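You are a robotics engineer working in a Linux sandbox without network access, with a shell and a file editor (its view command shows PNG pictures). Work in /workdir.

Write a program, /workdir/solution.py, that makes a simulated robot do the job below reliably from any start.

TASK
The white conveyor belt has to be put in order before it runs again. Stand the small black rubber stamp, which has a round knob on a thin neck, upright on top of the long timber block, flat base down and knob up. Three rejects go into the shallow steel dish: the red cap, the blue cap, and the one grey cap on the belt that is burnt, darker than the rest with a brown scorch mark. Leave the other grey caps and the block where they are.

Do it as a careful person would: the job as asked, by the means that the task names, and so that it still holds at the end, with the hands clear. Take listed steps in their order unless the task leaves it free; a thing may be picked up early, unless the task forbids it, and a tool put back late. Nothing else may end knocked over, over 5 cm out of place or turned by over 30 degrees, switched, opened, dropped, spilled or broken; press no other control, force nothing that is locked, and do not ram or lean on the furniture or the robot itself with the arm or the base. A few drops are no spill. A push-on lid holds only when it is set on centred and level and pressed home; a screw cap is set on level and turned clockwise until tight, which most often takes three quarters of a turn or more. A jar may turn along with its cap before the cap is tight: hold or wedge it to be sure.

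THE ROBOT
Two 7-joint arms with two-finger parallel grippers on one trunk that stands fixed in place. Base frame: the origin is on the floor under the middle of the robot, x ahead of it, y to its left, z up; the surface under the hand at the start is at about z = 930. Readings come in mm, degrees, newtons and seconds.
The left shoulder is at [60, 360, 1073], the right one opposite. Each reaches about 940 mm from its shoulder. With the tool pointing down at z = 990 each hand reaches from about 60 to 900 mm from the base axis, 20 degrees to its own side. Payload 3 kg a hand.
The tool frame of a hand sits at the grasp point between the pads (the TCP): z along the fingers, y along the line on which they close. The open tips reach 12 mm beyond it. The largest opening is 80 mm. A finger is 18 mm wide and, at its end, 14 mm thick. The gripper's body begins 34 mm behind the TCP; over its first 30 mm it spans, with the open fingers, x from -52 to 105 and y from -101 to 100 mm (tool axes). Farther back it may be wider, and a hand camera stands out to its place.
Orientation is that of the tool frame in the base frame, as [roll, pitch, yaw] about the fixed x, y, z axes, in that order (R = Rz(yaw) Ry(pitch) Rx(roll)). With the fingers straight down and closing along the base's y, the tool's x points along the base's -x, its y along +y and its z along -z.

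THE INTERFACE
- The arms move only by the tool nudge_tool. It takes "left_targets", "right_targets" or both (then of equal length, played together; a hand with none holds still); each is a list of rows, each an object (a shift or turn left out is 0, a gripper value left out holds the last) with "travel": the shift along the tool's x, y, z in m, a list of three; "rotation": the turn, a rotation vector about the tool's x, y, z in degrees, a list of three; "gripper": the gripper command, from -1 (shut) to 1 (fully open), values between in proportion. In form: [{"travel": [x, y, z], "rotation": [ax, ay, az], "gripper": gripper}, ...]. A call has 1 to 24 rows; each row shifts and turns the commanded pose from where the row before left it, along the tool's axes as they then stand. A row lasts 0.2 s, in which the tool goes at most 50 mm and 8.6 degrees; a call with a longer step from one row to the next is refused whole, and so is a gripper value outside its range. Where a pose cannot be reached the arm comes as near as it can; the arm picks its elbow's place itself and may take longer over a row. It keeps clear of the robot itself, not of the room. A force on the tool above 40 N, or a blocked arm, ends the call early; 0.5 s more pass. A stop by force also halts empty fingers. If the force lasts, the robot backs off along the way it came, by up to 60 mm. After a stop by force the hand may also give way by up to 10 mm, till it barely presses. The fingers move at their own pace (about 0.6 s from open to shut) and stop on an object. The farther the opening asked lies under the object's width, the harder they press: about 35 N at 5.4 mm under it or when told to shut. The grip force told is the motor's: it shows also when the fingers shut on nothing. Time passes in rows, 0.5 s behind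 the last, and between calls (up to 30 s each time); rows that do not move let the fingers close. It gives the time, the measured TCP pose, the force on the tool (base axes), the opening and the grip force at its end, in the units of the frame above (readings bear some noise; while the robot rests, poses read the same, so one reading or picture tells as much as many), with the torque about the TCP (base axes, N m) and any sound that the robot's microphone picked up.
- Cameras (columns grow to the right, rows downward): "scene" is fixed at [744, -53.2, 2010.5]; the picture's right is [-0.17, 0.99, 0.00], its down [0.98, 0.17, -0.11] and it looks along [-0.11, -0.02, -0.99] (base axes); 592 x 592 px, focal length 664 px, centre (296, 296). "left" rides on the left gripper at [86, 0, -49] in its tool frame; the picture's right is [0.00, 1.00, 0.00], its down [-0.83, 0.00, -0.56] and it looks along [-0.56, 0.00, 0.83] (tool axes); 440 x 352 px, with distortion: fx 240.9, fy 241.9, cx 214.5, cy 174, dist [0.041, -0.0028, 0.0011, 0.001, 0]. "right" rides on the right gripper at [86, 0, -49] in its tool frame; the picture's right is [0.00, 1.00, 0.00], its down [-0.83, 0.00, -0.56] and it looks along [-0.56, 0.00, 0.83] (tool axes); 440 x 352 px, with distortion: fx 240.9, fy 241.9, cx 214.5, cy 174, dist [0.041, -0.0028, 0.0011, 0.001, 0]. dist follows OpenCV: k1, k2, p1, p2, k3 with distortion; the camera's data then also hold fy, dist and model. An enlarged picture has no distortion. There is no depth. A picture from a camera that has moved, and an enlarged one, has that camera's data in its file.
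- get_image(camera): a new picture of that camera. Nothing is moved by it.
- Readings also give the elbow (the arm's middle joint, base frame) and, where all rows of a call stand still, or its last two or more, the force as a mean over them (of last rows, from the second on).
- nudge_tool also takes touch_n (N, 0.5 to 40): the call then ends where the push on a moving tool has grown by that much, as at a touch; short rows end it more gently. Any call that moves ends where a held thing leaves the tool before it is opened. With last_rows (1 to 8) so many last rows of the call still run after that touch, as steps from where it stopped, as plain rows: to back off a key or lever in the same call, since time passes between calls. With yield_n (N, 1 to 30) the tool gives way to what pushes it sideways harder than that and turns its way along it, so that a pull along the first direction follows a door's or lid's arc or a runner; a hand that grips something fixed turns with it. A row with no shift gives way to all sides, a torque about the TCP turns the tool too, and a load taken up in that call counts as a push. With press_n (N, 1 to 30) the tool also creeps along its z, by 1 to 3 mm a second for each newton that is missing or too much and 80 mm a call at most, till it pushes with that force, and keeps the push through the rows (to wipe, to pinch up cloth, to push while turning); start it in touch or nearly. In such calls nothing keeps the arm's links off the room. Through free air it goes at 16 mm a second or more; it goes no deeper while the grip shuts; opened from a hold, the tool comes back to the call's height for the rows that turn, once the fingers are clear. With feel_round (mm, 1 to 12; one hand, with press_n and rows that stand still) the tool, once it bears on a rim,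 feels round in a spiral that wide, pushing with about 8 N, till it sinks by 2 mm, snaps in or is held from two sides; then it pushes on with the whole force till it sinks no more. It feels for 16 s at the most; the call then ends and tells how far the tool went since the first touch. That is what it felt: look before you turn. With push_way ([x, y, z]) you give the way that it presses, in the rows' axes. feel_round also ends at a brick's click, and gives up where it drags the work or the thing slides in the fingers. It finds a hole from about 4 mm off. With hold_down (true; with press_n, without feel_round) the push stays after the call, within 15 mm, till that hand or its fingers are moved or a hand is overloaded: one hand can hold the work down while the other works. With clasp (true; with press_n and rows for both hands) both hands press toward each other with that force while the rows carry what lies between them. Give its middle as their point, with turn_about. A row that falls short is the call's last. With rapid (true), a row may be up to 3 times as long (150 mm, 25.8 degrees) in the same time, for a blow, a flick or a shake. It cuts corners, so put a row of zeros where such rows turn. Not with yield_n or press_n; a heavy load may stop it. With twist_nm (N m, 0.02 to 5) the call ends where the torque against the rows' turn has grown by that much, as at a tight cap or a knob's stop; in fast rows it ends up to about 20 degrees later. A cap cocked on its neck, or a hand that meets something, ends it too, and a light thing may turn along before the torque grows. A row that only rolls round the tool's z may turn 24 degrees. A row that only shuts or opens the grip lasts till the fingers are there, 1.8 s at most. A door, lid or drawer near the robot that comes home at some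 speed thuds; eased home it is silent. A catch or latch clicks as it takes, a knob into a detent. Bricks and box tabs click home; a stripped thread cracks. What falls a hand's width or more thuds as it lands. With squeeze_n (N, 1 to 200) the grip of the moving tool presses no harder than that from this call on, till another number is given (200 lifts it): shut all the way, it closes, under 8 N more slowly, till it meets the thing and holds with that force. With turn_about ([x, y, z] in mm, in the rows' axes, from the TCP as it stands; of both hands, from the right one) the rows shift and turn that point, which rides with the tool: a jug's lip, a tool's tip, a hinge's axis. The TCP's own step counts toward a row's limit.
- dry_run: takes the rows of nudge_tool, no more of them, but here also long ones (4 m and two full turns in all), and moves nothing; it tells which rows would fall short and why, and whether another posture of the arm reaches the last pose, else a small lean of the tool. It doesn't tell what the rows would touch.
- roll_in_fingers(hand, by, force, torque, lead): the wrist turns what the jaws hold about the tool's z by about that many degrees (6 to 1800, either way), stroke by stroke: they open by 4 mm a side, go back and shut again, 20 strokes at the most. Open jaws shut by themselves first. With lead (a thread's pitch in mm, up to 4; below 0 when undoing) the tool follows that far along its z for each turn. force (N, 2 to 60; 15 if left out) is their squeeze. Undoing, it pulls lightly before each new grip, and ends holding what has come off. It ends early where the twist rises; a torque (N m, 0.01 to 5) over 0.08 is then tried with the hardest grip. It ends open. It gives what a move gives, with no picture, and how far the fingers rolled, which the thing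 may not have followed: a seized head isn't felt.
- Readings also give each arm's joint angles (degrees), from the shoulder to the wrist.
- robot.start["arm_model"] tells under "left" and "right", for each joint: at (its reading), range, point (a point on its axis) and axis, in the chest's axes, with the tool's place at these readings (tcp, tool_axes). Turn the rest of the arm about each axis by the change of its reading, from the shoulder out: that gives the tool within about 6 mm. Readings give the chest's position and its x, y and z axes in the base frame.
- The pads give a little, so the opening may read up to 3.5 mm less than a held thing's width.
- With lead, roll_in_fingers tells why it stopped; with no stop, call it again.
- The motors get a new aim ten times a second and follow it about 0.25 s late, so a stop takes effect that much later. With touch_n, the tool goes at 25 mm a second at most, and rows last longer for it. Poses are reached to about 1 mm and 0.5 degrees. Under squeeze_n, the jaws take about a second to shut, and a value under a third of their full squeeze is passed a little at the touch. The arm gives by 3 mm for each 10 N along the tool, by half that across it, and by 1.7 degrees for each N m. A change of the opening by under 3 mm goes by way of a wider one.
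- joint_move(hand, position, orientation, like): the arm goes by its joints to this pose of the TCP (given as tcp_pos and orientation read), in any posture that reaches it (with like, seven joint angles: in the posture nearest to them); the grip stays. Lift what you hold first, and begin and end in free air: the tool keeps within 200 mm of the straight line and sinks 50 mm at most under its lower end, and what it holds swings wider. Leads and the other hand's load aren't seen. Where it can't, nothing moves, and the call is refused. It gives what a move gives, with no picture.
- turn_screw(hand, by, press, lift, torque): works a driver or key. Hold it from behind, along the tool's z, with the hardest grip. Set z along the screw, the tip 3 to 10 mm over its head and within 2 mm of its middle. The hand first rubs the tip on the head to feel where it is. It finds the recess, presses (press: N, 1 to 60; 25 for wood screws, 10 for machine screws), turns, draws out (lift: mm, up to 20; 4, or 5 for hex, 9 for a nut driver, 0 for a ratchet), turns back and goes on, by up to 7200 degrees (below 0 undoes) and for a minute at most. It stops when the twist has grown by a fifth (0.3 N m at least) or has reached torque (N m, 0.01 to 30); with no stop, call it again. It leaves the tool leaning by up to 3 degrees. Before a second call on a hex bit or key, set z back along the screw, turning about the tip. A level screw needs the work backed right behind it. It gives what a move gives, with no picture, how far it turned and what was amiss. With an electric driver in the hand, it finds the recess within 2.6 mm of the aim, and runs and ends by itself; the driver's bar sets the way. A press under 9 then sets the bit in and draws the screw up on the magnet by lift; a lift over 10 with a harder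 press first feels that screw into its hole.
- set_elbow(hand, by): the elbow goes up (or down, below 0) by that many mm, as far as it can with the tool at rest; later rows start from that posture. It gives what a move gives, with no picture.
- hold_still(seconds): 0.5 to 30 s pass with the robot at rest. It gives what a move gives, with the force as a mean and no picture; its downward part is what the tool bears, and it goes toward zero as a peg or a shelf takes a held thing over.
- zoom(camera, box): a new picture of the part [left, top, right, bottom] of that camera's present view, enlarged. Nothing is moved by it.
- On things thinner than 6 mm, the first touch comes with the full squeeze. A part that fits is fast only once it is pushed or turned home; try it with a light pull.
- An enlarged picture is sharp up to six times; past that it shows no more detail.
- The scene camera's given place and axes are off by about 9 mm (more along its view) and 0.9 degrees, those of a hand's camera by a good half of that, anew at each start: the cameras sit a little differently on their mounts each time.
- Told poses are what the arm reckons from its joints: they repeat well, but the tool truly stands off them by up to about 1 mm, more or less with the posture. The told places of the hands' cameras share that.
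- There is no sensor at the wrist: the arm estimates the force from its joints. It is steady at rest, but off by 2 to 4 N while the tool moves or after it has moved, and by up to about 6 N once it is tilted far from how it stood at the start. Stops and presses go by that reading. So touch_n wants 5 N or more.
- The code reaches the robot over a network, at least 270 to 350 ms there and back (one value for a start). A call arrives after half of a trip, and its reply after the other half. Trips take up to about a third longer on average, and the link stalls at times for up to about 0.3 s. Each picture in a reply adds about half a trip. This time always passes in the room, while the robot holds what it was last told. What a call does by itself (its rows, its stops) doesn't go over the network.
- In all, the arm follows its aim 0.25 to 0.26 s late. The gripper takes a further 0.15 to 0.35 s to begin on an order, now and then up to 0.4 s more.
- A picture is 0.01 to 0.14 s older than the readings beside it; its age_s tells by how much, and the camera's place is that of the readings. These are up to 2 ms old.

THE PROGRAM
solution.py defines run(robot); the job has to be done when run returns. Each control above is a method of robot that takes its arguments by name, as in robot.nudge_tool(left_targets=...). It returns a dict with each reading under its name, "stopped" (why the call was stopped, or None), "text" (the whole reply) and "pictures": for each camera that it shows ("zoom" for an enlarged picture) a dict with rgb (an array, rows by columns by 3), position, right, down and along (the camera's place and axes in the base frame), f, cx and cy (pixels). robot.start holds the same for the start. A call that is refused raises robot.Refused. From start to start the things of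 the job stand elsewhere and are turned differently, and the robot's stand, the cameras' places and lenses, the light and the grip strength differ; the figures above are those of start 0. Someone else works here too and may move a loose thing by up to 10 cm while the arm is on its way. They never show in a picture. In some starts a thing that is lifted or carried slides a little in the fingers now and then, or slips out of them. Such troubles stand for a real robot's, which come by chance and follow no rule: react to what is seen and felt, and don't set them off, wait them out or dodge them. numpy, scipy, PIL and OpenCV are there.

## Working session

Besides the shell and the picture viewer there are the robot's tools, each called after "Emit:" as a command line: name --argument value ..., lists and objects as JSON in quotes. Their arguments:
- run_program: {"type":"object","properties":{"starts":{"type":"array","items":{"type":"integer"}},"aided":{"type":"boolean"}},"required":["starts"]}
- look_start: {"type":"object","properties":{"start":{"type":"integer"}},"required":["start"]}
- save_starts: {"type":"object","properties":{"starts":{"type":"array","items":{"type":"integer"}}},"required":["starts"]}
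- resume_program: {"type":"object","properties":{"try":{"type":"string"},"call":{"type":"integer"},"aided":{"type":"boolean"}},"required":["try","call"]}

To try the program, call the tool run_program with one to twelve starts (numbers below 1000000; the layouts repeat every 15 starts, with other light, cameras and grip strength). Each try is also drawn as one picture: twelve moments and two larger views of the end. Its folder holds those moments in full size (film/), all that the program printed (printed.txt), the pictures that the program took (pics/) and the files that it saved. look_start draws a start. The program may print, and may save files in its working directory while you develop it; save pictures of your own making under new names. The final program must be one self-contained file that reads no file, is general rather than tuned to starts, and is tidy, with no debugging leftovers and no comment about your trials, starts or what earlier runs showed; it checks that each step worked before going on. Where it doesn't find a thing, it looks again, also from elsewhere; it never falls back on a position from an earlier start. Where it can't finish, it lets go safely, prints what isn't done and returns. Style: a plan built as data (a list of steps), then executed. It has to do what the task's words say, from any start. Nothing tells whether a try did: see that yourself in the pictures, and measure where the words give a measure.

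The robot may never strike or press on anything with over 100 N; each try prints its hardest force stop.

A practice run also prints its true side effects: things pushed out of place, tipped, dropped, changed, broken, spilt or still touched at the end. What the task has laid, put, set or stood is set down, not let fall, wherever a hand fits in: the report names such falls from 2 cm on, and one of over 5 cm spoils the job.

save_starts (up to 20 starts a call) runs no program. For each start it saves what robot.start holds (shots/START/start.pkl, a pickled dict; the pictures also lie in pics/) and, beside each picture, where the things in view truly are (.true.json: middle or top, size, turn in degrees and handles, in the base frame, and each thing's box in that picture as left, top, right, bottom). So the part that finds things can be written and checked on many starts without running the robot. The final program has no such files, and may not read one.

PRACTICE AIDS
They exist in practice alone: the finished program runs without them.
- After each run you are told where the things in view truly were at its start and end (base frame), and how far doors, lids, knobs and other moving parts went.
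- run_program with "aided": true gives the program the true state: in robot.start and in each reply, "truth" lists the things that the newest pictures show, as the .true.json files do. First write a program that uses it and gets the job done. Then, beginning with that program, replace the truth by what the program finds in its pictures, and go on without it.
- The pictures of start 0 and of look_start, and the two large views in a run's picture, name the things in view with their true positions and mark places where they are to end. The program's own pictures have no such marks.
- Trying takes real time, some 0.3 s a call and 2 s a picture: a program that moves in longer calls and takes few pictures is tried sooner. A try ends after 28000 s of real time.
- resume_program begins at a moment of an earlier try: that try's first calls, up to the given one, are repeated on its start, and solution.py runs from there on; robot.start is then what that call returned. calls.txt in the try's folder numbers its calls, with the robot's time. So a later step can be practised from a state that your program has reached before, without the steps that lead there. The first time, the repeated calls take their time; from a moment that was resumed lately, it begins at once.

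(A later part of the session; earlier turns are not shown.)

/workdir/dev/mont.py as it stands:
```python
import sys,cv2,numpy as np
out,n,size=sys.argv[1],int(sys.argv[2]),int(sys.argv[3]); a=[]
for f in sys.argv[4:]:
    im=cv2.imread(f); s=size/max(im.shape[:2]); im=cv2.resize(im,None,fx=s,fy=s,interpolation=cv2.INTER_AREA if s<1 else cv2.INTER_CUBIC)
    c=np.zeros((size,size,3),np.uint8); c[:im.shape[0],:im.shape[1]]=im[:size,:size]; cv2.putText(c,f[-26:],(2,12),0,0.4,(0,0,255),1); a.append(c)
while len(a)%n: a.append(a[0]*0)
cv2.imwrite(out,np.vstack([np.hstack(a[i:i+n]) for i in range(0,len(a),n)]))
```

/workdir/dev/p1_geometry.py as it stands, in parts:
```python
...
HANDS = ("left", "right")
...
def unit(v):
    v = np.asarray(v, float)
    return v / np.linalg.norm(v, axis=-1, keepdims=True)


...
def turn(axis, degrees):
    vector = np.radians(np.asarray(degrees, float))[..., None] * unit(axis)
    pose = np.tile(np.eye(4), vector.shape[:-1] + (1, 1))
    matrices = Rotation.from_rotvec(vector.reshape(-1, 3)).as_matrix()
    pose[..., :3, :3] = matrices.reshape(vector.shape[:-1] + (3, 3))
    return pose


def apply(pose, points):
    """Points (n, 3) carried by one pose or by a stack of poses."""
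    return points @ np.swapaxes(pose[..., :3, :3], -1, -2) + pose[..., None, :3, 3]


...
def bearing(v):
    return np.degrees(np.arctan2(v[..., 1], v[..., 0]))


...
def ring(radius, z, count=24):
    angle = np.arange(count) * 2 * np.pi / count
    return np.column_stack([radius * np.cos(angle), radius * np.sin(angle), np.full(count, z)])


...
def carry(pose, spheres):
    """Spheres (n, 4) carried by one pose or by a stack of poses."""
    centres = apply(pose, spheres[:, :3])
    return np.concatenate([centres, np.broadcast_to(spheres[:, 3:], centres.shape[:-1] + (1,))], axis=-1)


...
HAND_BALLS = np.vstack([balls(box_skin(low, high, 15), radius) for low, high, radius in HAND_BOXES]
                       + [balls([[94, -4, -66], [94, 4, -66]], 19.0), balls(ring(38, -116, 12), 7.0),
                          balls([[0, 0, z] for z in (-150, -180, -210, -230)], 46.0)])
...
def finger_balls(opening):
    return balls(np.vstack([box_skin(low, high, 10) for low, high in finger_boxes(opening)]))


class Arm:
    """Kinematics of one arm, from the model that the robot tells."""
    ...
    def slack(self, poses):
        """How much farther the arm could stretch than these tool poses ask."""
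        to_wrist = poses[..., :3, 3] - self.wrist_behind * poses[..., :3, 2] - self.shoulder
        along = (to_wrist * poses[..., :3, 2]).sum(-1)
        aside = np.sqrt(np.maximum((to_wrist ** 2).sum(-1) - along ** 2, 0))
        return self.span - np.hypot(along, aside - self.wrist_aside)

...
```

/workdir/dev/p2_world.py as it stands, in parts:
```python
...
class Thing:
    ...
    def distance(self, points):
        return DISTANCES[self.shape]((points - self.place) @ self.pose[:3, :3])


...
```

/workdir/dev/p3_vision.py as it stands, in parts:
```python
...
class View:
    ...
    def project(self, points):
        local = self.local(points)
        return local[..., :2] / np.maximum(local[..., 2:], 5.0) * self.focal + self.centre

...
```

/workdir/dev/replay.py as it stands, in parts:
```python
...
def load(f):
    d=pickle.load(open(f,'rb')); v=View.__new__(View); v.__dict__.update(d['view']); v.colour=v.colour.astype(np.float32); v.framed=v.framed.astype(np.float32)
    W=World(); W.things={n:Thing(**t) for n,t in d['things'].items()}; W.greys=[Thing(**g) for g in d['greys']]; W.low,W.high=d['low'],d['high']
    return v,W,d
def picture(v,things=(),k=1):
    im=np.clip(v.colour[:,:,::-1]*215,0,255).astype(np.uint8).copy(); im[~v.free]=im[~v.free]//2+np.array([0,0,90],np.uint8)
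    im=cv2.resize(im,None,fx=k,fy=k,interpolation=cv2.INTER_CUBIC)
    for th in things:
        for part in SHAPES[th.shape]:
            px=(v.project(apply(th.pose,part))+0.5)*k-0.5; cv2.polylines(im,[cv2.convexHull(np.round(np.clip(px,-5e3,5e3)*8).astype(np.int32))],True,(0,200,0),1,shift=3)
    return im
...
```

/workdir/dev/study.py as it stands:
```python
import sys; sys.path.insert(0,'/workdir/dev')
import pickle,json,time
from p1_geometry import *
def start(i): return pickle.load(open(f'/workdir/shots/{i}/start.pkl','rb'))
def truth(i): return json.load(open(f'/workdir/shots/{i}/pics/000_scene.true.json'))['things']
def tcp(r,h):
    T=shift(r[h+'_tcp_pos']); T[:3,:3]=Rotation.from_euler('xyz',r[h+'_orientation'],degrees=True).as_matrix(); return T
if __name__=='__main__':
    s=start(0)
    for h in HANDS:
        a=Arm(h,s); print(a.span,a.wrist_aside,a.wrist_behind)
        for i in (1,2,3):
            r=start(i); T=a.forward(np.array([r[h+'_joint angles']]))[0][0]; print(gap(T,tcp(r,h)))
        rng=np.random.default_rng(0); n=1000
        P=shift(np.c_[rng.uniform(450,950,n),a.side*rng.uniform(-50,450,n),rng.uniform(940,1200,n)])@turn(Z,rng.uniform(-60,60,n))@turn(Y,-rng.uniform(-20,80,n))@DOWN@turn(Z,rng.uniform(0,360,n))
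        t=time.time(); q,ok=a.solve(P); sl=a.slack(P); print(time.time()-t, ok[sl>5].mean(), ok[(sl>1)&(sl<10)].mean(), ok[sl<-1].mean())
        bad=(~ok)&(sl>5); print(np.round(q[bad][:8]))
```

View /tmp/m.png

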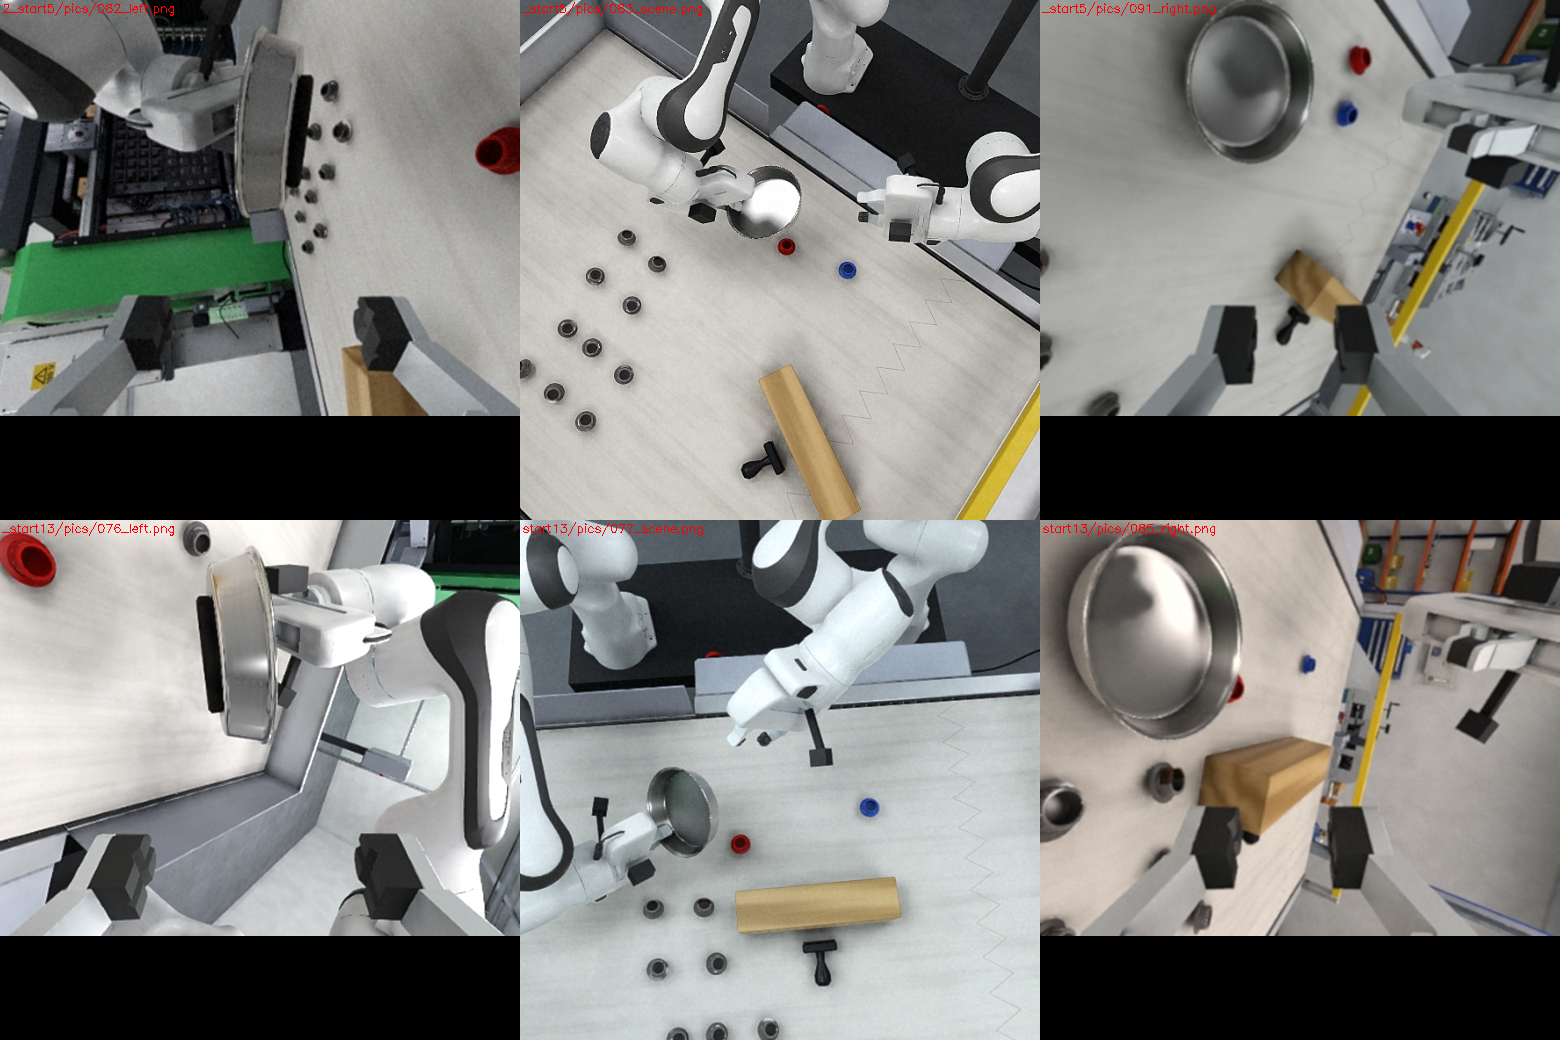

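```bash
cd /workdir/dev; ls ../runs/012_start5/*.pkl | tr '\n' ' '; cat > /tmp/a.py <<'E'
import sys; sys.path.insert(0,'/workdir/dev')
from replay import *
ims=[]
for run in ('012_start5','012_start13'):
    for f in sorted(glob.glob(f'/workdir/runs/{run}/view*.pkl')):
        v,W,d=load(f)
        if 'right' in d['held'] and v.camera=='left':
            T=d['poses']['right']@d['held']['right'][1]
            print(f, np.linalg.inv(T)@v.pose)
            k=4; im=picture(v,k=k)
            for r,z in ((74,42),(66,11),(50,0)):
                px=(v.project(apply(T,ring(r,z,90)))+0.5)*k-0.5
                for p in px: cv2.circle(im,tuple(np.round(p).astype(int)),1,(0,255,0),-1)
            ims.append(im[:900,550:1250]); break
cv2.imwrite('/tmp/d.png',np.hstack(ims))
E
python3 /tmp/a.py
```

```text
../runs/012_start5/view003.pkl ../runs/012_start5/view007.pkl ../runs/012_start5/view010.pkl ../runs/012_start5/view013.pkl ../runs/012_start5/view016.pkl ../runs/012_start5/view019.pkl ../runs/012_start5/view027.pkl ../runs/012_start5/view030.pkl ../runs/012_start5/view033.pkl ../runs/012_start5/view036.pkl ../runs/012_start5/view039.pkl ../runs/012_start5/view043.pkl ../runs/012_start5/view051.pkl ../runs/012_start5/view055.pkl ../runs/012_start5/view067.pkl ../runs/012_start5/view068.pkl ../runs/012_start5/view075.pkl ../runs/012_start5/view082.pkl ../runs/012_start5/view085.pkl ../runs/012_start5/view088.pkl ../runs/012_start5/view096.pkl ../runs/012_start5/view099.pkl ../runs/012_start5/view106.pkl ../runs/012_start5/view109.pkl ../runs/012_start5/view112.pkl ../runs/012_start5/view119.pkl ../runs/012_start5/view122.pkl /workdir/runs/012_start5/view067.pkl [[   0.1    0.4    0.9 -191.8]
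 [  -0.2    0.9   -0.4  156.7]
 [  -1.    -0.1    0.2  -18.1]
 [   0.     0.     0.     1. ]]
/workdir/runs/012_start13/view059.pkl [[  -0.2   -0.9    0.4 -148.8]
 [   0.1   -0.4   -0.9  185.5]
 [   1.    -0.2    0.2  -20.8]
 [   0.     0.     0.     1. ]]
```

View /tmp/d.png

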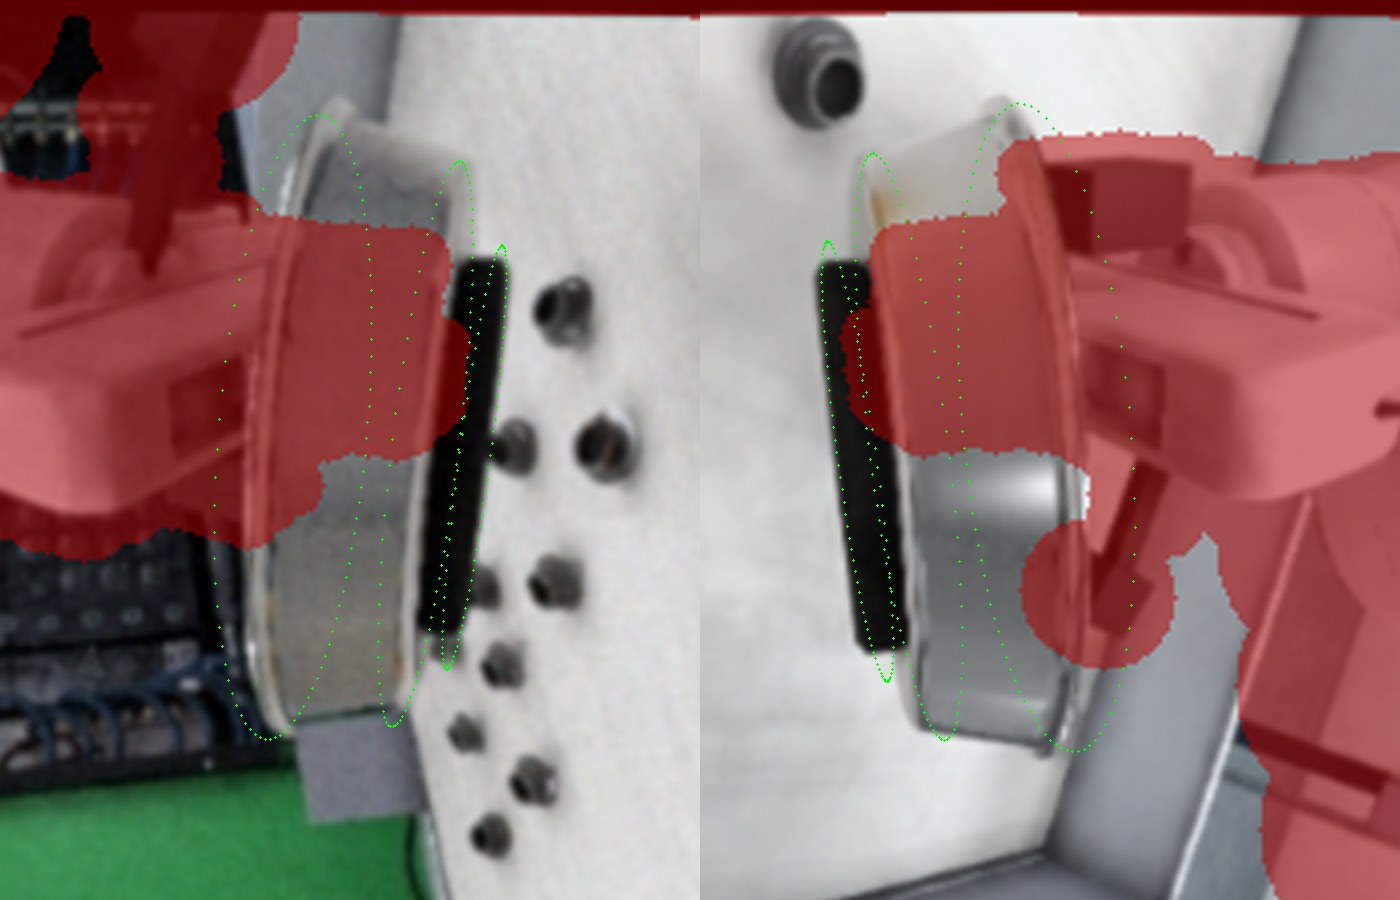

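```bash
cd /workdir/dev; cat rs3.py; sed -n 1,60p rs2.py | cut -c1-220
```

```text
from ptest import *
from scipy.optimize import differential_evolution
DISH=np.vstack([ring(75,42,60),ring(70.5,28,60),ring(66.5,14,60),ring(63,0,60),ring(40,0,24)])
w=unit([11,0,42]); nrm=np.array([w[2],0,-w[0]])
def edge(side,delta=5):
    G=np.eye(4); G[:3,1]=side*w; G[:3,2]=-nrm; G[:3,0]=np.cross(side*w,-nrm); G[:3,3]=np.array([68.5,0,21])+delta*nrm; return G
def wall(side):
    G=np.eye(4); G[:3,1]=side*nrm; G[:3,2]=-w; G[:3,0]=np.cross(side*nrm,-w); G[:3,3]=np.array([74,0,42])-7*w; return G
for i in map(int,sys.argv[1:]):
    Tb,Ts=bs(i); arm=Arm('left',start(i)); S=Thing('stamp',Ts); B=Thing('block',Tb)
    d=Tb[:3,0]*-np.sign(Tb[:3,0]@(Ts[:3,3]-arm.shoulder)); n=np.cross(Z,d); c=Ts[:3,3]+26*Ts[:3,2]
    for kind,side in (('edge',1),('edge',-1),('wall',1),('wall',-1)):
      H=np.vstack([HAND_BALLS[::2],finger_balls(43 if kind=='edge' else 3)[::2]])
      def parts(v):
        G=edge(side)@turn(Y,0*v[5]) if kind=='edge' else wall(side)@turn(Y,v[5])
        T=turn(Z,bearing(c-arm.shoulder)+v[0])@turn(Y,-v[1])@turn(Y,180)@turn(Z,v[2]); Dp=T@np.linalg.inv(G); P=apply(Dp,DISH)
        mid=P.mean(1); off=c+np.outer(v[3],d)+np.outer(v[4],n)-mid; off[:,2]=933-P[...,2].min(1); P=P+off[:,None]; T[:,:3,3]=off
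        Hh=carry(T,H); ch=np.minimum(B.distance(Hh[...,:3]),np.minimum(Hh[...,2]-930,S.distance(Hh[...,:3])))-Hh[...,3]
        own=(dish_distance(apply(G,HAND_BALLS[::2,:3]))-HAND_BALLS[::2,3]).min(1)
        low=P[...,2]<930+24; a=(P-c)@n; f=(P-c)@d
        cover=np.minimum(np.where(low,a,-99).max(1),np.where(low,-a,-99).max(1))
        front=[np.where(low&(abs(a-k)<9)&(f<0),f,-200).max(1) for k in (-16,16)]
        return arm.slack(T),B.distance(P).min(1),ch.min(1),S.distance(P).min(1),own,cover,np.degrees(np.arctan((front[1]-front[0])/32)),np.minimum(*front)
      def f(v):
        v=v if v.ndim==2 else v[:,None]; sl,cb,ch,cs,own,cover,slope,fr=parts(v)
        return -sl+5*sum(np.maximum(m-x,0) for m,x in ((4,cb),(4,ch),(4,cs),(3,own),(20,cover),(-30,-abs(slope)),(-70,fr)))
      r=differential_evolution(f,[(-80,80),(0,110),(-180,180),(-110,50),(-70,70),(-60,60)],vectorized=True,updating='deferred',popsize=20,maxiter=170,seed=1,polish=False)
      print(i,kind,side,np.round(r.x),'slack,block,hand,stamp,own,cover,slope,front',np.round([p[0] for p in parts(r.x[:,None])]),flush=True)
from study import *
from scipy.optimize import differential_evolution
def things(i):
    t={th['name']:th for th in truth(i)[::-1]}
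    B=t['tall timber block']; S=t['rubber stamp']
    Tb=shift([*B['centre'][:2],930])@turn(Z,B['yaw'])
    a=unit(np.array(S['handles'][0])-S['centre']); a=unit(np.cross(Z,turn(Z,S['yaw'])[:3,0]))*np.sign(a@np.cross(Z,turn(Z,S['yaw'])[:3,0]))
    Ts=np.eye(4); Ts[:3,2]=a; Ts[:3,1]=Z; Ts[:3,0]=np.cross(Z,a); Ts[:3,3]=np.array(S['centre'])-39*a
    return Tb,Ts
def stamp_dist(p):
    d=box_distance(p,(-31,-15,0),(31,15,20)); h,r=np.array(STAMP_PROFILE).T
    rad=np.hypot(p[...,0],p[...,1])-np.interp(p[...,2],h,r); ax=np.maximum(20-p[...,2],p[...,2]-78)
    return np.minimum(d,np.hypot(np.maximum(rad,0),np.maximum(ax,0))+np.minimum(np.maximum(rad,ax),0))
dish=np.vstack([ring(74,42,72),ring(68.5,21,72),ring(63,0,72),ring(45,0,36),ring(25,0,18)])
def grip(side,delta=4):
    w=unit([11,0,42]); z=np.array([-w[2],0,w[0]]); G=np.eye(4); G[:3,1]=side*w; G[:3,2]=z; G[:3,0]=np.cross(side*w,z); G[:3,3]=np.array([68.5,0,21])-delta*z
    return G
if __name__=='__main__':
  for i in (1,10):
    arm=Arm('left',start(i)); Tb,Ts=things(i); a=Ts[:3,2]; b=Tb[:3,0]*np.sign(Tb[0,0]*(Tb[:3,0]@(Tb[:3,3]-arm.shoulder))*Tb[0,0]) if False else Tb[:3,0]*np.sign(Tb[:3,0]@(Tb[:3,3]-arm.shoulder))
    H=np.vstack([HAND_BALLS,finger_balls(43)])
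    for side,cam,piv in product((1,-1),(0,180),(-25,0,25)):
      for need in ('base+knob',):
        Gi=np.linalg.inv(grip(side)@shift([0,0,4])@turn(Y,piv)@shift([0,0,-4])); D=apply(Gi,dish); c0=apply(Gi,np.array([[0,0,21.]]))[0]
        def poses(v):
            T=turn(Z,bearing(a)+v[0])@turn(Y,-(90-v[1]))@turn(Y,180)@turn(Z,180)@turn(Z,v[2]+180+cam)
            c=Ts[:3,3]+np.outer(v[3],a)+np.outer(v[4],b)+np.outer(v[5],Z)
            T[:,:3,3]=c-T[:,:3,:3]@c0; return T
        def parts(v):
            T=poses(v); P=apply(T,D); Hh=carry(T,H); Bi=np.linalg.inv(Tb)
            cb=box_distance(apply(Bi,P.reshape(-1,3)),(-140,-35,0),(140,35,90)).reshape(len(T),-1).min(1)
            ch=(box_distance(apply(Bi,Hh[...,:3].reshape(-1,3)),(-140,-35,0),(140,35,90)).reshape(len(T),-1)-H[:,3]).min(1)
            L=apply(np.linalg.inv(Ts),P.reshape(-1,3)).reshape(len(T),-1,3)
            cs=stamp_dist(L).min(1); cz=P[...,2].min(1)-930
            low=lambda lo,hi: np.where((L[...,2]>lo)&(L[...,2]<hi),P[...,2],1100).min(1)
            return arm.slack(T),cb,ch,cs,cz,low(4,20),low(55,72)
        def f(v):
            v=v if v.ndim==2 else v[:,None]
            sl,cb,ch,cs,cz,lb,lk=parts(v)
            pen=sum(np.maximum(m-c,0) for m,c in ((4,cb),(4,ch),(4,cs),(3,cz)))+np.maximum(lk-947,0)+(np.maximum(lb-953,0) if need!='knob' else 0)
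            return -sl+5*pen
        r=differential_evolution(f,[(-50,70),(5,70),(-90,90),(20,110),(25,100),(20,100)],vectorized=True,updating='deferred',popsize=12,maxiter=150,seed=1,polish=False)
        print(i,side,cam,piv,np.round(r.x),np.round([p[0] for p in parts(r.x[:,None])]), 'camera z',np.round(poses(r.x[:,None])[0,2,0],2),flush=True)
```

```bash
cd /workdir/dev; cat > rs4.py <<'E'
from ptest import *
from scipy.optimize import differential_evolution
DISH=np.vstack([ring(75,42,60),ring(70.5,27,60),ring(66,11,60),ring(45,0,36)])
w=unit([8,0,31]); nrm=np.array([w[2],0,-w[0]])
def edge(side,delta=2):
    G=np.eye(4); G[:3,1]=side*Z; G[:3,2]=-X; G[:3,0]=np.cross(side*Z,-X); G[:3,3]=np.array([68,0,27]); return G
def wall(side):
    G=np.eye(4); G[:3,1]=side*nrm; G[:3,2]=-w; G[:3,0]=np.cross(side*nrm,-w); G[:3,3]=np.array([73,0,42])-7*w; return G
def dd(points):
    s=np.stack([np.hypot(points[...,0],points[...,1])-66,points[...,2]-11],-1); wl=np.array([8,31.]); sh=np.clip(s@wl/(wl@wl),0,1); return np.linalg.norm(s-sh[...,None]*wl,axis=-1)-2
for i in map(int,sys.argv[1:]):
  for hand in HANDS:
    Tb,Ts=bs(i); arm=Arm(hand,start(i)); S=Thing('stamp',Ts); B=Thing('block',Tb)
    d=Tb[:3,0]*-np.sign(Tb[:3,0]@(Ts[:3,3]-arm.shoulder)); n=np.cross(Z,d); c=Ts[:3,3]+26*Ts[:3,2]
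    for kind,side in (('edge',1),('wall',1),('wall',-1)):
      H=np.vstack([HAND_BALLS[::3],finger_balls(30 if kind=='edge' else 3)[::3]])
      def parts(v):
        G=edge(side)@turn(Y,0*v[5]) if kind=='edge' else wall(side)@turn(Y,v[5])
        T=turn(Z,bearing(c-arm.shoulder)+v[0])@turn(Y,-v[1])@turn(Y,180)@turn(Z,v[2]); Dp=T@np.linalg.inv(G); P=apply(Dp,DISH)
        mid=P.mean(1); off=c+np.outer(v[3],d)+np.outer(v[4],n)-mid; off[:,2]=933-P[...,2].min(1); P=P+off[:,None]; T[:,:3,3]=off
        Hh=carry(T,H); ch=np.minimum(B.distance(Hh[...,:3]),np.minimum(Hh[...,2]-930,S.distance(Hh[...,:3])))-Hh[...,3]
        own=(dd(apply(G,HAND_BALLS[::2,:3]))-HAND_BALLS[::2,3]).min(1)
        low=P[...,2]<930+24; a=(P-c)@n; f=(P-c)@d
        cover=np.minimum(np.where(low,a,-99).max(1),np.where(low,-a,-99).max(1))
        front=[np.where(low&(abs(a-k)<9)&(f<0),f,-200).max(1) for k in (-12,12)]
        return arm.slack(T),B.distance(P).min(1),ch.min(1),S.distance(P).min(1),own,cover,np.degrees(np.arctan((front[1]-front[0])/24)),np.minimum(*front)
      def f(v):
        v=v if v.ndim==2 else v[:,None]; sl,cb,ch,cs,own,cover,slope,fr=parts(v)
        return -sl+5*sum(np.maximum(m-x,0) for m,x in ((3,cb),(3,ch),(3,cs),(3,own),(12,cover),(-35,-abs(slope)),(-70,fr)))
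      r=differential_evolution(f,[(-80,80),(0,110),(-180,180),(-110,50),(-70,70),(-60,60)],vectorized=True,updating='deferred',popsize=20,maxiter=200,seed=1,polish=False)
      print(i,hand,kind,side,np.round(r.x),'sl,blk,hand,stamp,own,cover,slope,front',np.round([p[0] for p in parts(r.x[:,None])]),flush=True)
E
export OMP_NUM_THREADS=1 OPENBLAS_NUM_THREADS=1; (timeout 550 python3 rs4.py 10 13 > /tmp/a.txt &  timeout 550 python3 rs4.py 1 5 > /tmp/b.txt; wait); cat /tmp/a.txt /tmp/b.txt
```

```text
10 left edge 1 [  13.   60. -156.  -45.   21.  -50.] sl,blk,hand,stamp,own,cover,slope,front [-10.   3.   3.   3.  40.  29. -27. -50.]
10 left wall 1 [-31.  50. 153. -82. -14. -50.] sl,blk,hand,stamp,own,cover,slope,front [-26.   4.   3.   3.  12.  12. -27. -52.]
10 left wall -1 [  41.   68. -141.  -45.   27.  -25.] sl,blk,hand,stamp,own,cover,slope,front [-38.   3.   3.   3.  29.  21.  28. -53.]
10 right edge 1 [ 17.  64. -16.  38.  -7. -55.] sl,blk,hand,stamp,own,cover,slope,front [14. 10.  3. -0. 40. 20. 10. -4.]
10 right wall 1 [ -29.   62. -177.   42.   30.   -3.] sl,blk,hand,stamp,own,cover,slope,front [-12.  25.   3.  -3.  37.  24.  -2.  -1.]
10 right wall -1 [  26.  101. -103.    2.   30.  -28.] sl,blk,hand,stamp,own,cover,slope,front [-48.   3.   3.   3.  27.  12.  12. -34.]
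13 left edge 1 [  -5.   59. -175.  -56.  -29.  -33.] sl,blk,hand,stamp,own,cover,slope,front [ 94.   3.   3.   3.  40.  23. -17. -36.]
13 left wall 1 [ -21.   47.  150. -100.   22.  -60.] sl,blk,hand,stamp,own,cover,slope,front [ 68.   3.   3.  15.   5.  13.   6. -70.]
13 left wall -1 [  20.   47. -152.  -59.    8.  -58.] sl,blk,hand,stamp,own,cover,slope,front [ 83.   4.   3.   3.   6.  22. -34. -37.]
13 right edge 1 [   3.   60. -156.  -46.   21.   14.] sl,blk,hand,stamp,own,cover,slope,front [ 45.   3.   3.   3.  40.  29. -27. -50.]
13 right wall 1 [-41.  49. 153.  40.  -4. -51.] sl,blk,hand,stamp,own,cover,slope,front [64. 15.  3. -0. 11. 17. 10. -4.]
13 right wall -1 [-24.  45.  -5.  39.  -6.  58.] sl,blk,hand,stamp,own,cover,slope,front [75. 10.  3. -1.  6. 19. 10. -5.]
1 left edge 1 [  19.   59. -133.  -25.   20.   23.] sl,blk,hand,stamp,own,cover,slope,front [ 13.   3.   3.   3.  40.  37. -33. -55.]
1 left wall 1 [-42.  51. 154.  40.   3. -45.] sl,blk,hand,stamp,own,cover,slope,front [31. 26.  3. -0. 16. 13.  8. -4.]
1 left wall -1 [-31.  45.  -5.  40.  -6.  58.] sl,blk,hand,stamp,own,cover,slope,front [48. 10.  3. -1.  6. 19. 10. -5.]
1 right edge 1 [  8.  68.  -6.  43.   5. -10.] sl,blk,hand,stamp,own,cover,slope,front [18. 28.  8. -0. 40. 12.  9. -4.]
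1 right wall 1 [-18.  59. 165.   2.  29. -60.] sl,blk,hand,stamp,own,cover,slope,front [-61.   3.   3.   3.   5.  12.  14. -35.]
1 right wall -1 [  32.   94. -124.    8.   31.  -56.] sl,blk,hand,stamp,own,cover,slope,front [-42.   3.   3.   3.   7.  12.  -1. -36.]
5 left edge 1 [   3.   60. -156.  -37.   27.  -38.] sl,blk,hand,stamp,own,cover,slope,front [ 22.   3.   3.   3.  40.  25. -16. -43.]
5 left wall 1 [-29.  50. 153. -82. -14. -49.] sl,blk,hand,stamp,own,cover,slope,front [  9.   3.   3.   3.  13.  12. -26. -51.]
5 left wall -1 [  45.   68. -141.  -45.   26.  -26.] sl,blk,hand,stamp,own,cover,slope,front [ -8.   3.   3.   3.  28.  21.  28. -54.]
5 right edge 1 [ 16.  61. -19.  38. -11.  -4.] sl,blk,hand,stamp,own,cover,slope,front [-19.   3.   6.  -1.  40.  21.  11.  -5.]
5 right wall 1 [ -25.   62. -177.   41.   30.   -2.] sl,blk,hand,stamp,own,cover,slope,front [-49.  25.   3.  -3.  37.  24.  -2.  -1.]
5 right wall -1 [  30.  101. -103.    3.   30.  -30.] sl,blk,hand,stamp,own,cover,slope,front [-83.   3.   3.   3.  27.  12.  13. -34.]
```

```bash
cd /workdir/dev; cat > rs5.py <<'E'
from ptest import *
from scipy.optimize import differential_evolution
DISH=np.vstack([ring(75,42,72),ring(70.5,27,72),ring(66,11,72),ring(45,0,36)])
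w=unit([8,0,31]); nrm=np.array([w[2],0,-w[0]])
def wall(side):
    G=np.eye(4); G[:3,1]=side*nrm; G[:3,2]=-w; G[:3,0]=np.cross(side*nrm,-w); G[:3,3]=np.array([73,0,42])-5*w; return G
def dd(points):
    s=np.stack([np.hypot(points[...,0],points[...,1])-66,points[...,2]-11],-1); wl=np.array([8,31.]); sh=np.clip(s@wl/(wl@wl),0,1); return np.linalg.norm(s-sh[...,None]*wl,axis=-1)-2
for i in map(int,sys.argv[1:]):
  for hand in ['left']:
    Tb,Ts=bs(i); arm=Arm(hand,start(i)); S=Thing('stamp',Ts); B=Thing('block',Tb)
    d=Tb[:3,0]*-np.sign(Tb[:3,0]@(Ts[:3,3]-arm.shoulder)); n=Ts[:3,2]; c=Ts[:3,3]
    for side,sg,need in product((1,-1),(1,-1),('base','both')):
      H=np.vstack([HAND_BALLS[::3],finger_balls(3)[::3]])
      def parts(v):
        G=wall(side)@turn(Y,v[5])
        T=turn(Z,bearing(c-arm.shoulder)+v[0])@turn(Y,-v[1])@turn(Y,180)@turn(Z,v[2]); Dp=T@np.linalg.inv(G); P=apply(Dp,DISH)
        mid=P.mean(1); off=c+np.outer(v[3],d)+np.outer(v[4],n)-mid; off[:,2]=933-P[...,2].min(1); P=P+off[:,None]; T[:,:3,3]=off
        Hh=carry(T,H); ch=np.minimum(B.distance(Hh[...,:3]),np.minimum(Hh[...,2]-930,S.distance(Hh[...,:3])))-Hh[...,3]
        own=(dd(apply(G,HAND_BALLS[::2,:3]))-HAND_BALLS[::2,3]).min(1)
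        a=(P-c)@n; f=(P-c)@d
        lowb=(P[...,2]+3*np.maximum(abs(a-11)-7,0)+3*np.maximum(f+31,0)).min(1)-930
        lowk=(P[...,2]+3*np.maximum(abs(a-55)-8,0)+3*np.maximum(f+15,0)).min(1)-930
        return arm.slack(T),B.distance(P).min(1),ch.min(1),S.distance(P).min(1),own,lowb,lowk,Dp[:,2,2]*100,(Dp[:,:3,2]@d)*100
      def f(v):
        v=v if v.ndim==2 else v[:,None]; sl,cb,ch,cs,own,lb,lk=parts(v)[:7]
        return -sl+5*sum(np.maximum(m-x,0) for m,x in ((3,cb),(3,ch),(3,cs),(3,own),(-22,-lb),(-20 if need=='both' else -999,-lk)))
      r=differential_evolution(f,[(-80,80),(0,110),(-180,180),(-130,-10),(-10,90),(0,70) if sg>0 else (-70,0)],vectorized=True,updating='deferred',popsize=15,maxiter=220,seed=1,polish=False)
      print(i,hand,side,need,np.round(r.x),'sl,blk,hand,stamp,own,lb,lk,up,fw',np.round([p[0] for p in parts(r.x[:,None])]),flush=True)
E
export OMP_NUM_THREADS=1 OPENBLAS_NUM_THREADS=1; (timeout 570 python3 rs5.py 10 > /tmp/a.txt &  timeout 570 python3 rs5.py 1 5 > /tmp/b.txt; wait); cat /tmp/a.txt /tmp/b.txt
```

```text
10 left 1 base [-20.  57. 155. -85.  36.   0.] sl,blk,hand,stamp,own,lb,lk,up,fw [-44.   3.   3.   3.  40.   3.  25.  45. -27.]
10 left 1 both [ 35.  56.  30. -50.  47.  46.] sl,blk,hand,stamp,own,lb,lk,up,fw [-38.   3.   3.   3.  15.  14.   3. -23.  68.]
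10 left 1 base [-18.  59. 150. -84.  -2. -32.] sl,blk,hand,stamp,own,lb,lk,up,fw [ -2.   3.   3.   3.  27.  14. 105.  -7.   3.]
10 left 1 both [-33.  53. 154. -82.  26. -37.] sl,blk,hand,stamp,own,lb,lk,up,fw [-34.  12.   3.   3.  24.   3.  20.  -4. -25.]
10 left -1 base [-14.  53.  -2. -84.  21.  25.] sl,blk,hand,stamp,own,lb,lk,up,fw [-15.   5.   3.   3.  30.   5.  50.  18. -18.]
10 left -1 both [-20.  51.  -3. -83.  27.  38.] sl,blk,hand,stamp,own,lb,lk,up,fw [-20.  11.   3.   3.  21.   3.  20.   0. -28.]
10 left -1 base [  13.   53. -171. -130.  -10.  -49.] sl,blk,hand,stamp,own,lb,lk,up,fw [-21.   3.   3.  41.  15.  10.  71. -22.  59.]
10 left -1 both [  37.   63. -145.  -52.   50.  -30.] sl,blk,hand,stamp,own,lb,lk,up,fw [-37.   3.   3.   3.  28.  10.   3. -10.  75.]
1 left 1 base [-28.  70. 173. -56.  80.  33.] sl,blk,hand,stamp,own,lb,lk,up,fw [-43.  32.   3.   3.  24.  20.   4.  75. -24.]
1 left 1 both [ 42.  87.  69. -13.  59.  21.] sl,blk,hand,stamp,own,lb,lk,up,fw [-15.   6.   3.   3.  33.  18.   3. -31.  84.]
1 left 1 base [   8.   60. -180.  -61.   32.  -28.] sl,blk,hand,stamp,own,lb,lk,up,fw [-27.   3.   3.   3.  29.   3.  13.   3.  47.]
1 left 1 both [   8.   60. -180.  -61.   32.  -28.] sl,blk,hand,stamp,own,lb,lk,up,fw [-27.   3.   3.   3.  30.   3.  13.   4.  47.]
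1 left -1 base [-20.  51.   1. -11.  11.  35.] sl,blk,hand,stamp,own,lb,lk,up,fw [39. 10.  1. -2. 22. 15. 80.  7. -1.]
1 left -1 both [-34.  48.  -1. -82.  26.  44.] sl,blk,hand,stamp,own,lb,lk,up,fw [-22.  14.   3.   3.  16.   3.  20.  -5. -23.]
1 left -1 base [  41.   74. -130.  -11.   55.  -43.] sl,blk,hand,stamp,own,lb,lk,up,fw [ -5.   5.   3.   3.  20.  22.   3. -39.  74.]
1 left -1 both [  40.   74. -130.  -11.   56.  -41.] sl,blk,hand,stamp,own,lb,lk,up,fw [ -5.   5.   3.   3.  21.  21.   3. -38.  75.]
5 left 1 base [-19.  57. 155. -85.  36.   0.] sl,blk,hand,stamp,own,lb,lk,up,fw [-10.   3.   3.   3.  40.   3.  25.  44. -30.]
5 left 1 both [ 27.  54.  20. -66.  45.  34.] sl,blk,hand,stamp,own,lb,lk,up,fw [-5.  3.  3.  3. 23.  6.  7. -1. 69.]
5 left 1 base [-15.  59. 150. -84.  -2. -32.] sl,blk,hand,stamp,own,lb,lk,up,fw [ 31.   3.   3.   3.  27.  14. 106.  -6.   2.]
5 left 1 both [-12.  47. 152. -59.  18. -57.] sl,blk,hand,stamp,own,lb,lk,up,fw [ -0.   6.   3.   3.   9.   4.  20. -26.  18.]
5 left -1 base [-11.  53.  -2. -84.  20.  26.] sl,blk,hand,stamp,own,lb,lk,up,fw [ 18.   6.   3.   3.  30.   5.  50.  18. -19.]
5 left -1 both [  39.   70. -142.  -59.   56.    0.] sl,blk,hand,stamp,own,lb,lk,up,fw [-12.   3.   3.   3.  40.   9.   4.  19.  89.]
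5 left -1 base [  38.   62. -146.  -56.   49.  -30.] sl,blk,hand,stamp,own,lb,lk,up,fw [-4.  3.  3.  3. 28. 10.  4. -9. 74.]
5 left -1 both [  38.   62. -146.  -56.   49.  -30.] sl,blk,hand,stamp,own,lb,lk,up,fw [-4.  3.  3.  3. 29. 10.  4. -8. 74.]
```

```bash
cd /workdir/runs/012_start5; tail -14 calls.txt | tr '\n' ';'; ls film; python3 ../../dev/mont.py /tmp/m.png 3 520 pics/100_scene.png pics/106_scene.png pics/126_scene.png pics/132_scene.png pics/143_scene.png $(ls film/* | tail -1)
```

```text
116 302.3 s nudge_tool;117 305.1 s joint_move;118 307.7 s joint_move;119 308.1 s get_image;120 311.0 s joint_move;121 313.0 s joint_move;122 313.3 s get_image;123 325.1 s dry_run;124 330.1 s nudge_tool;125 331.5 s nudge_tool;126 333.9 s joint_move;127 336.2 s joint_move;128 338.7 s joint_move;129 341.0 s joint_move;00_0s.png
01_17s.png
02_35s.png
03_55s.png
04_125s.png
05_168s.png
06_193s.png
07_219s.png
08_249s.png
09_277s.png
10_311s.png
11_341s.png
```

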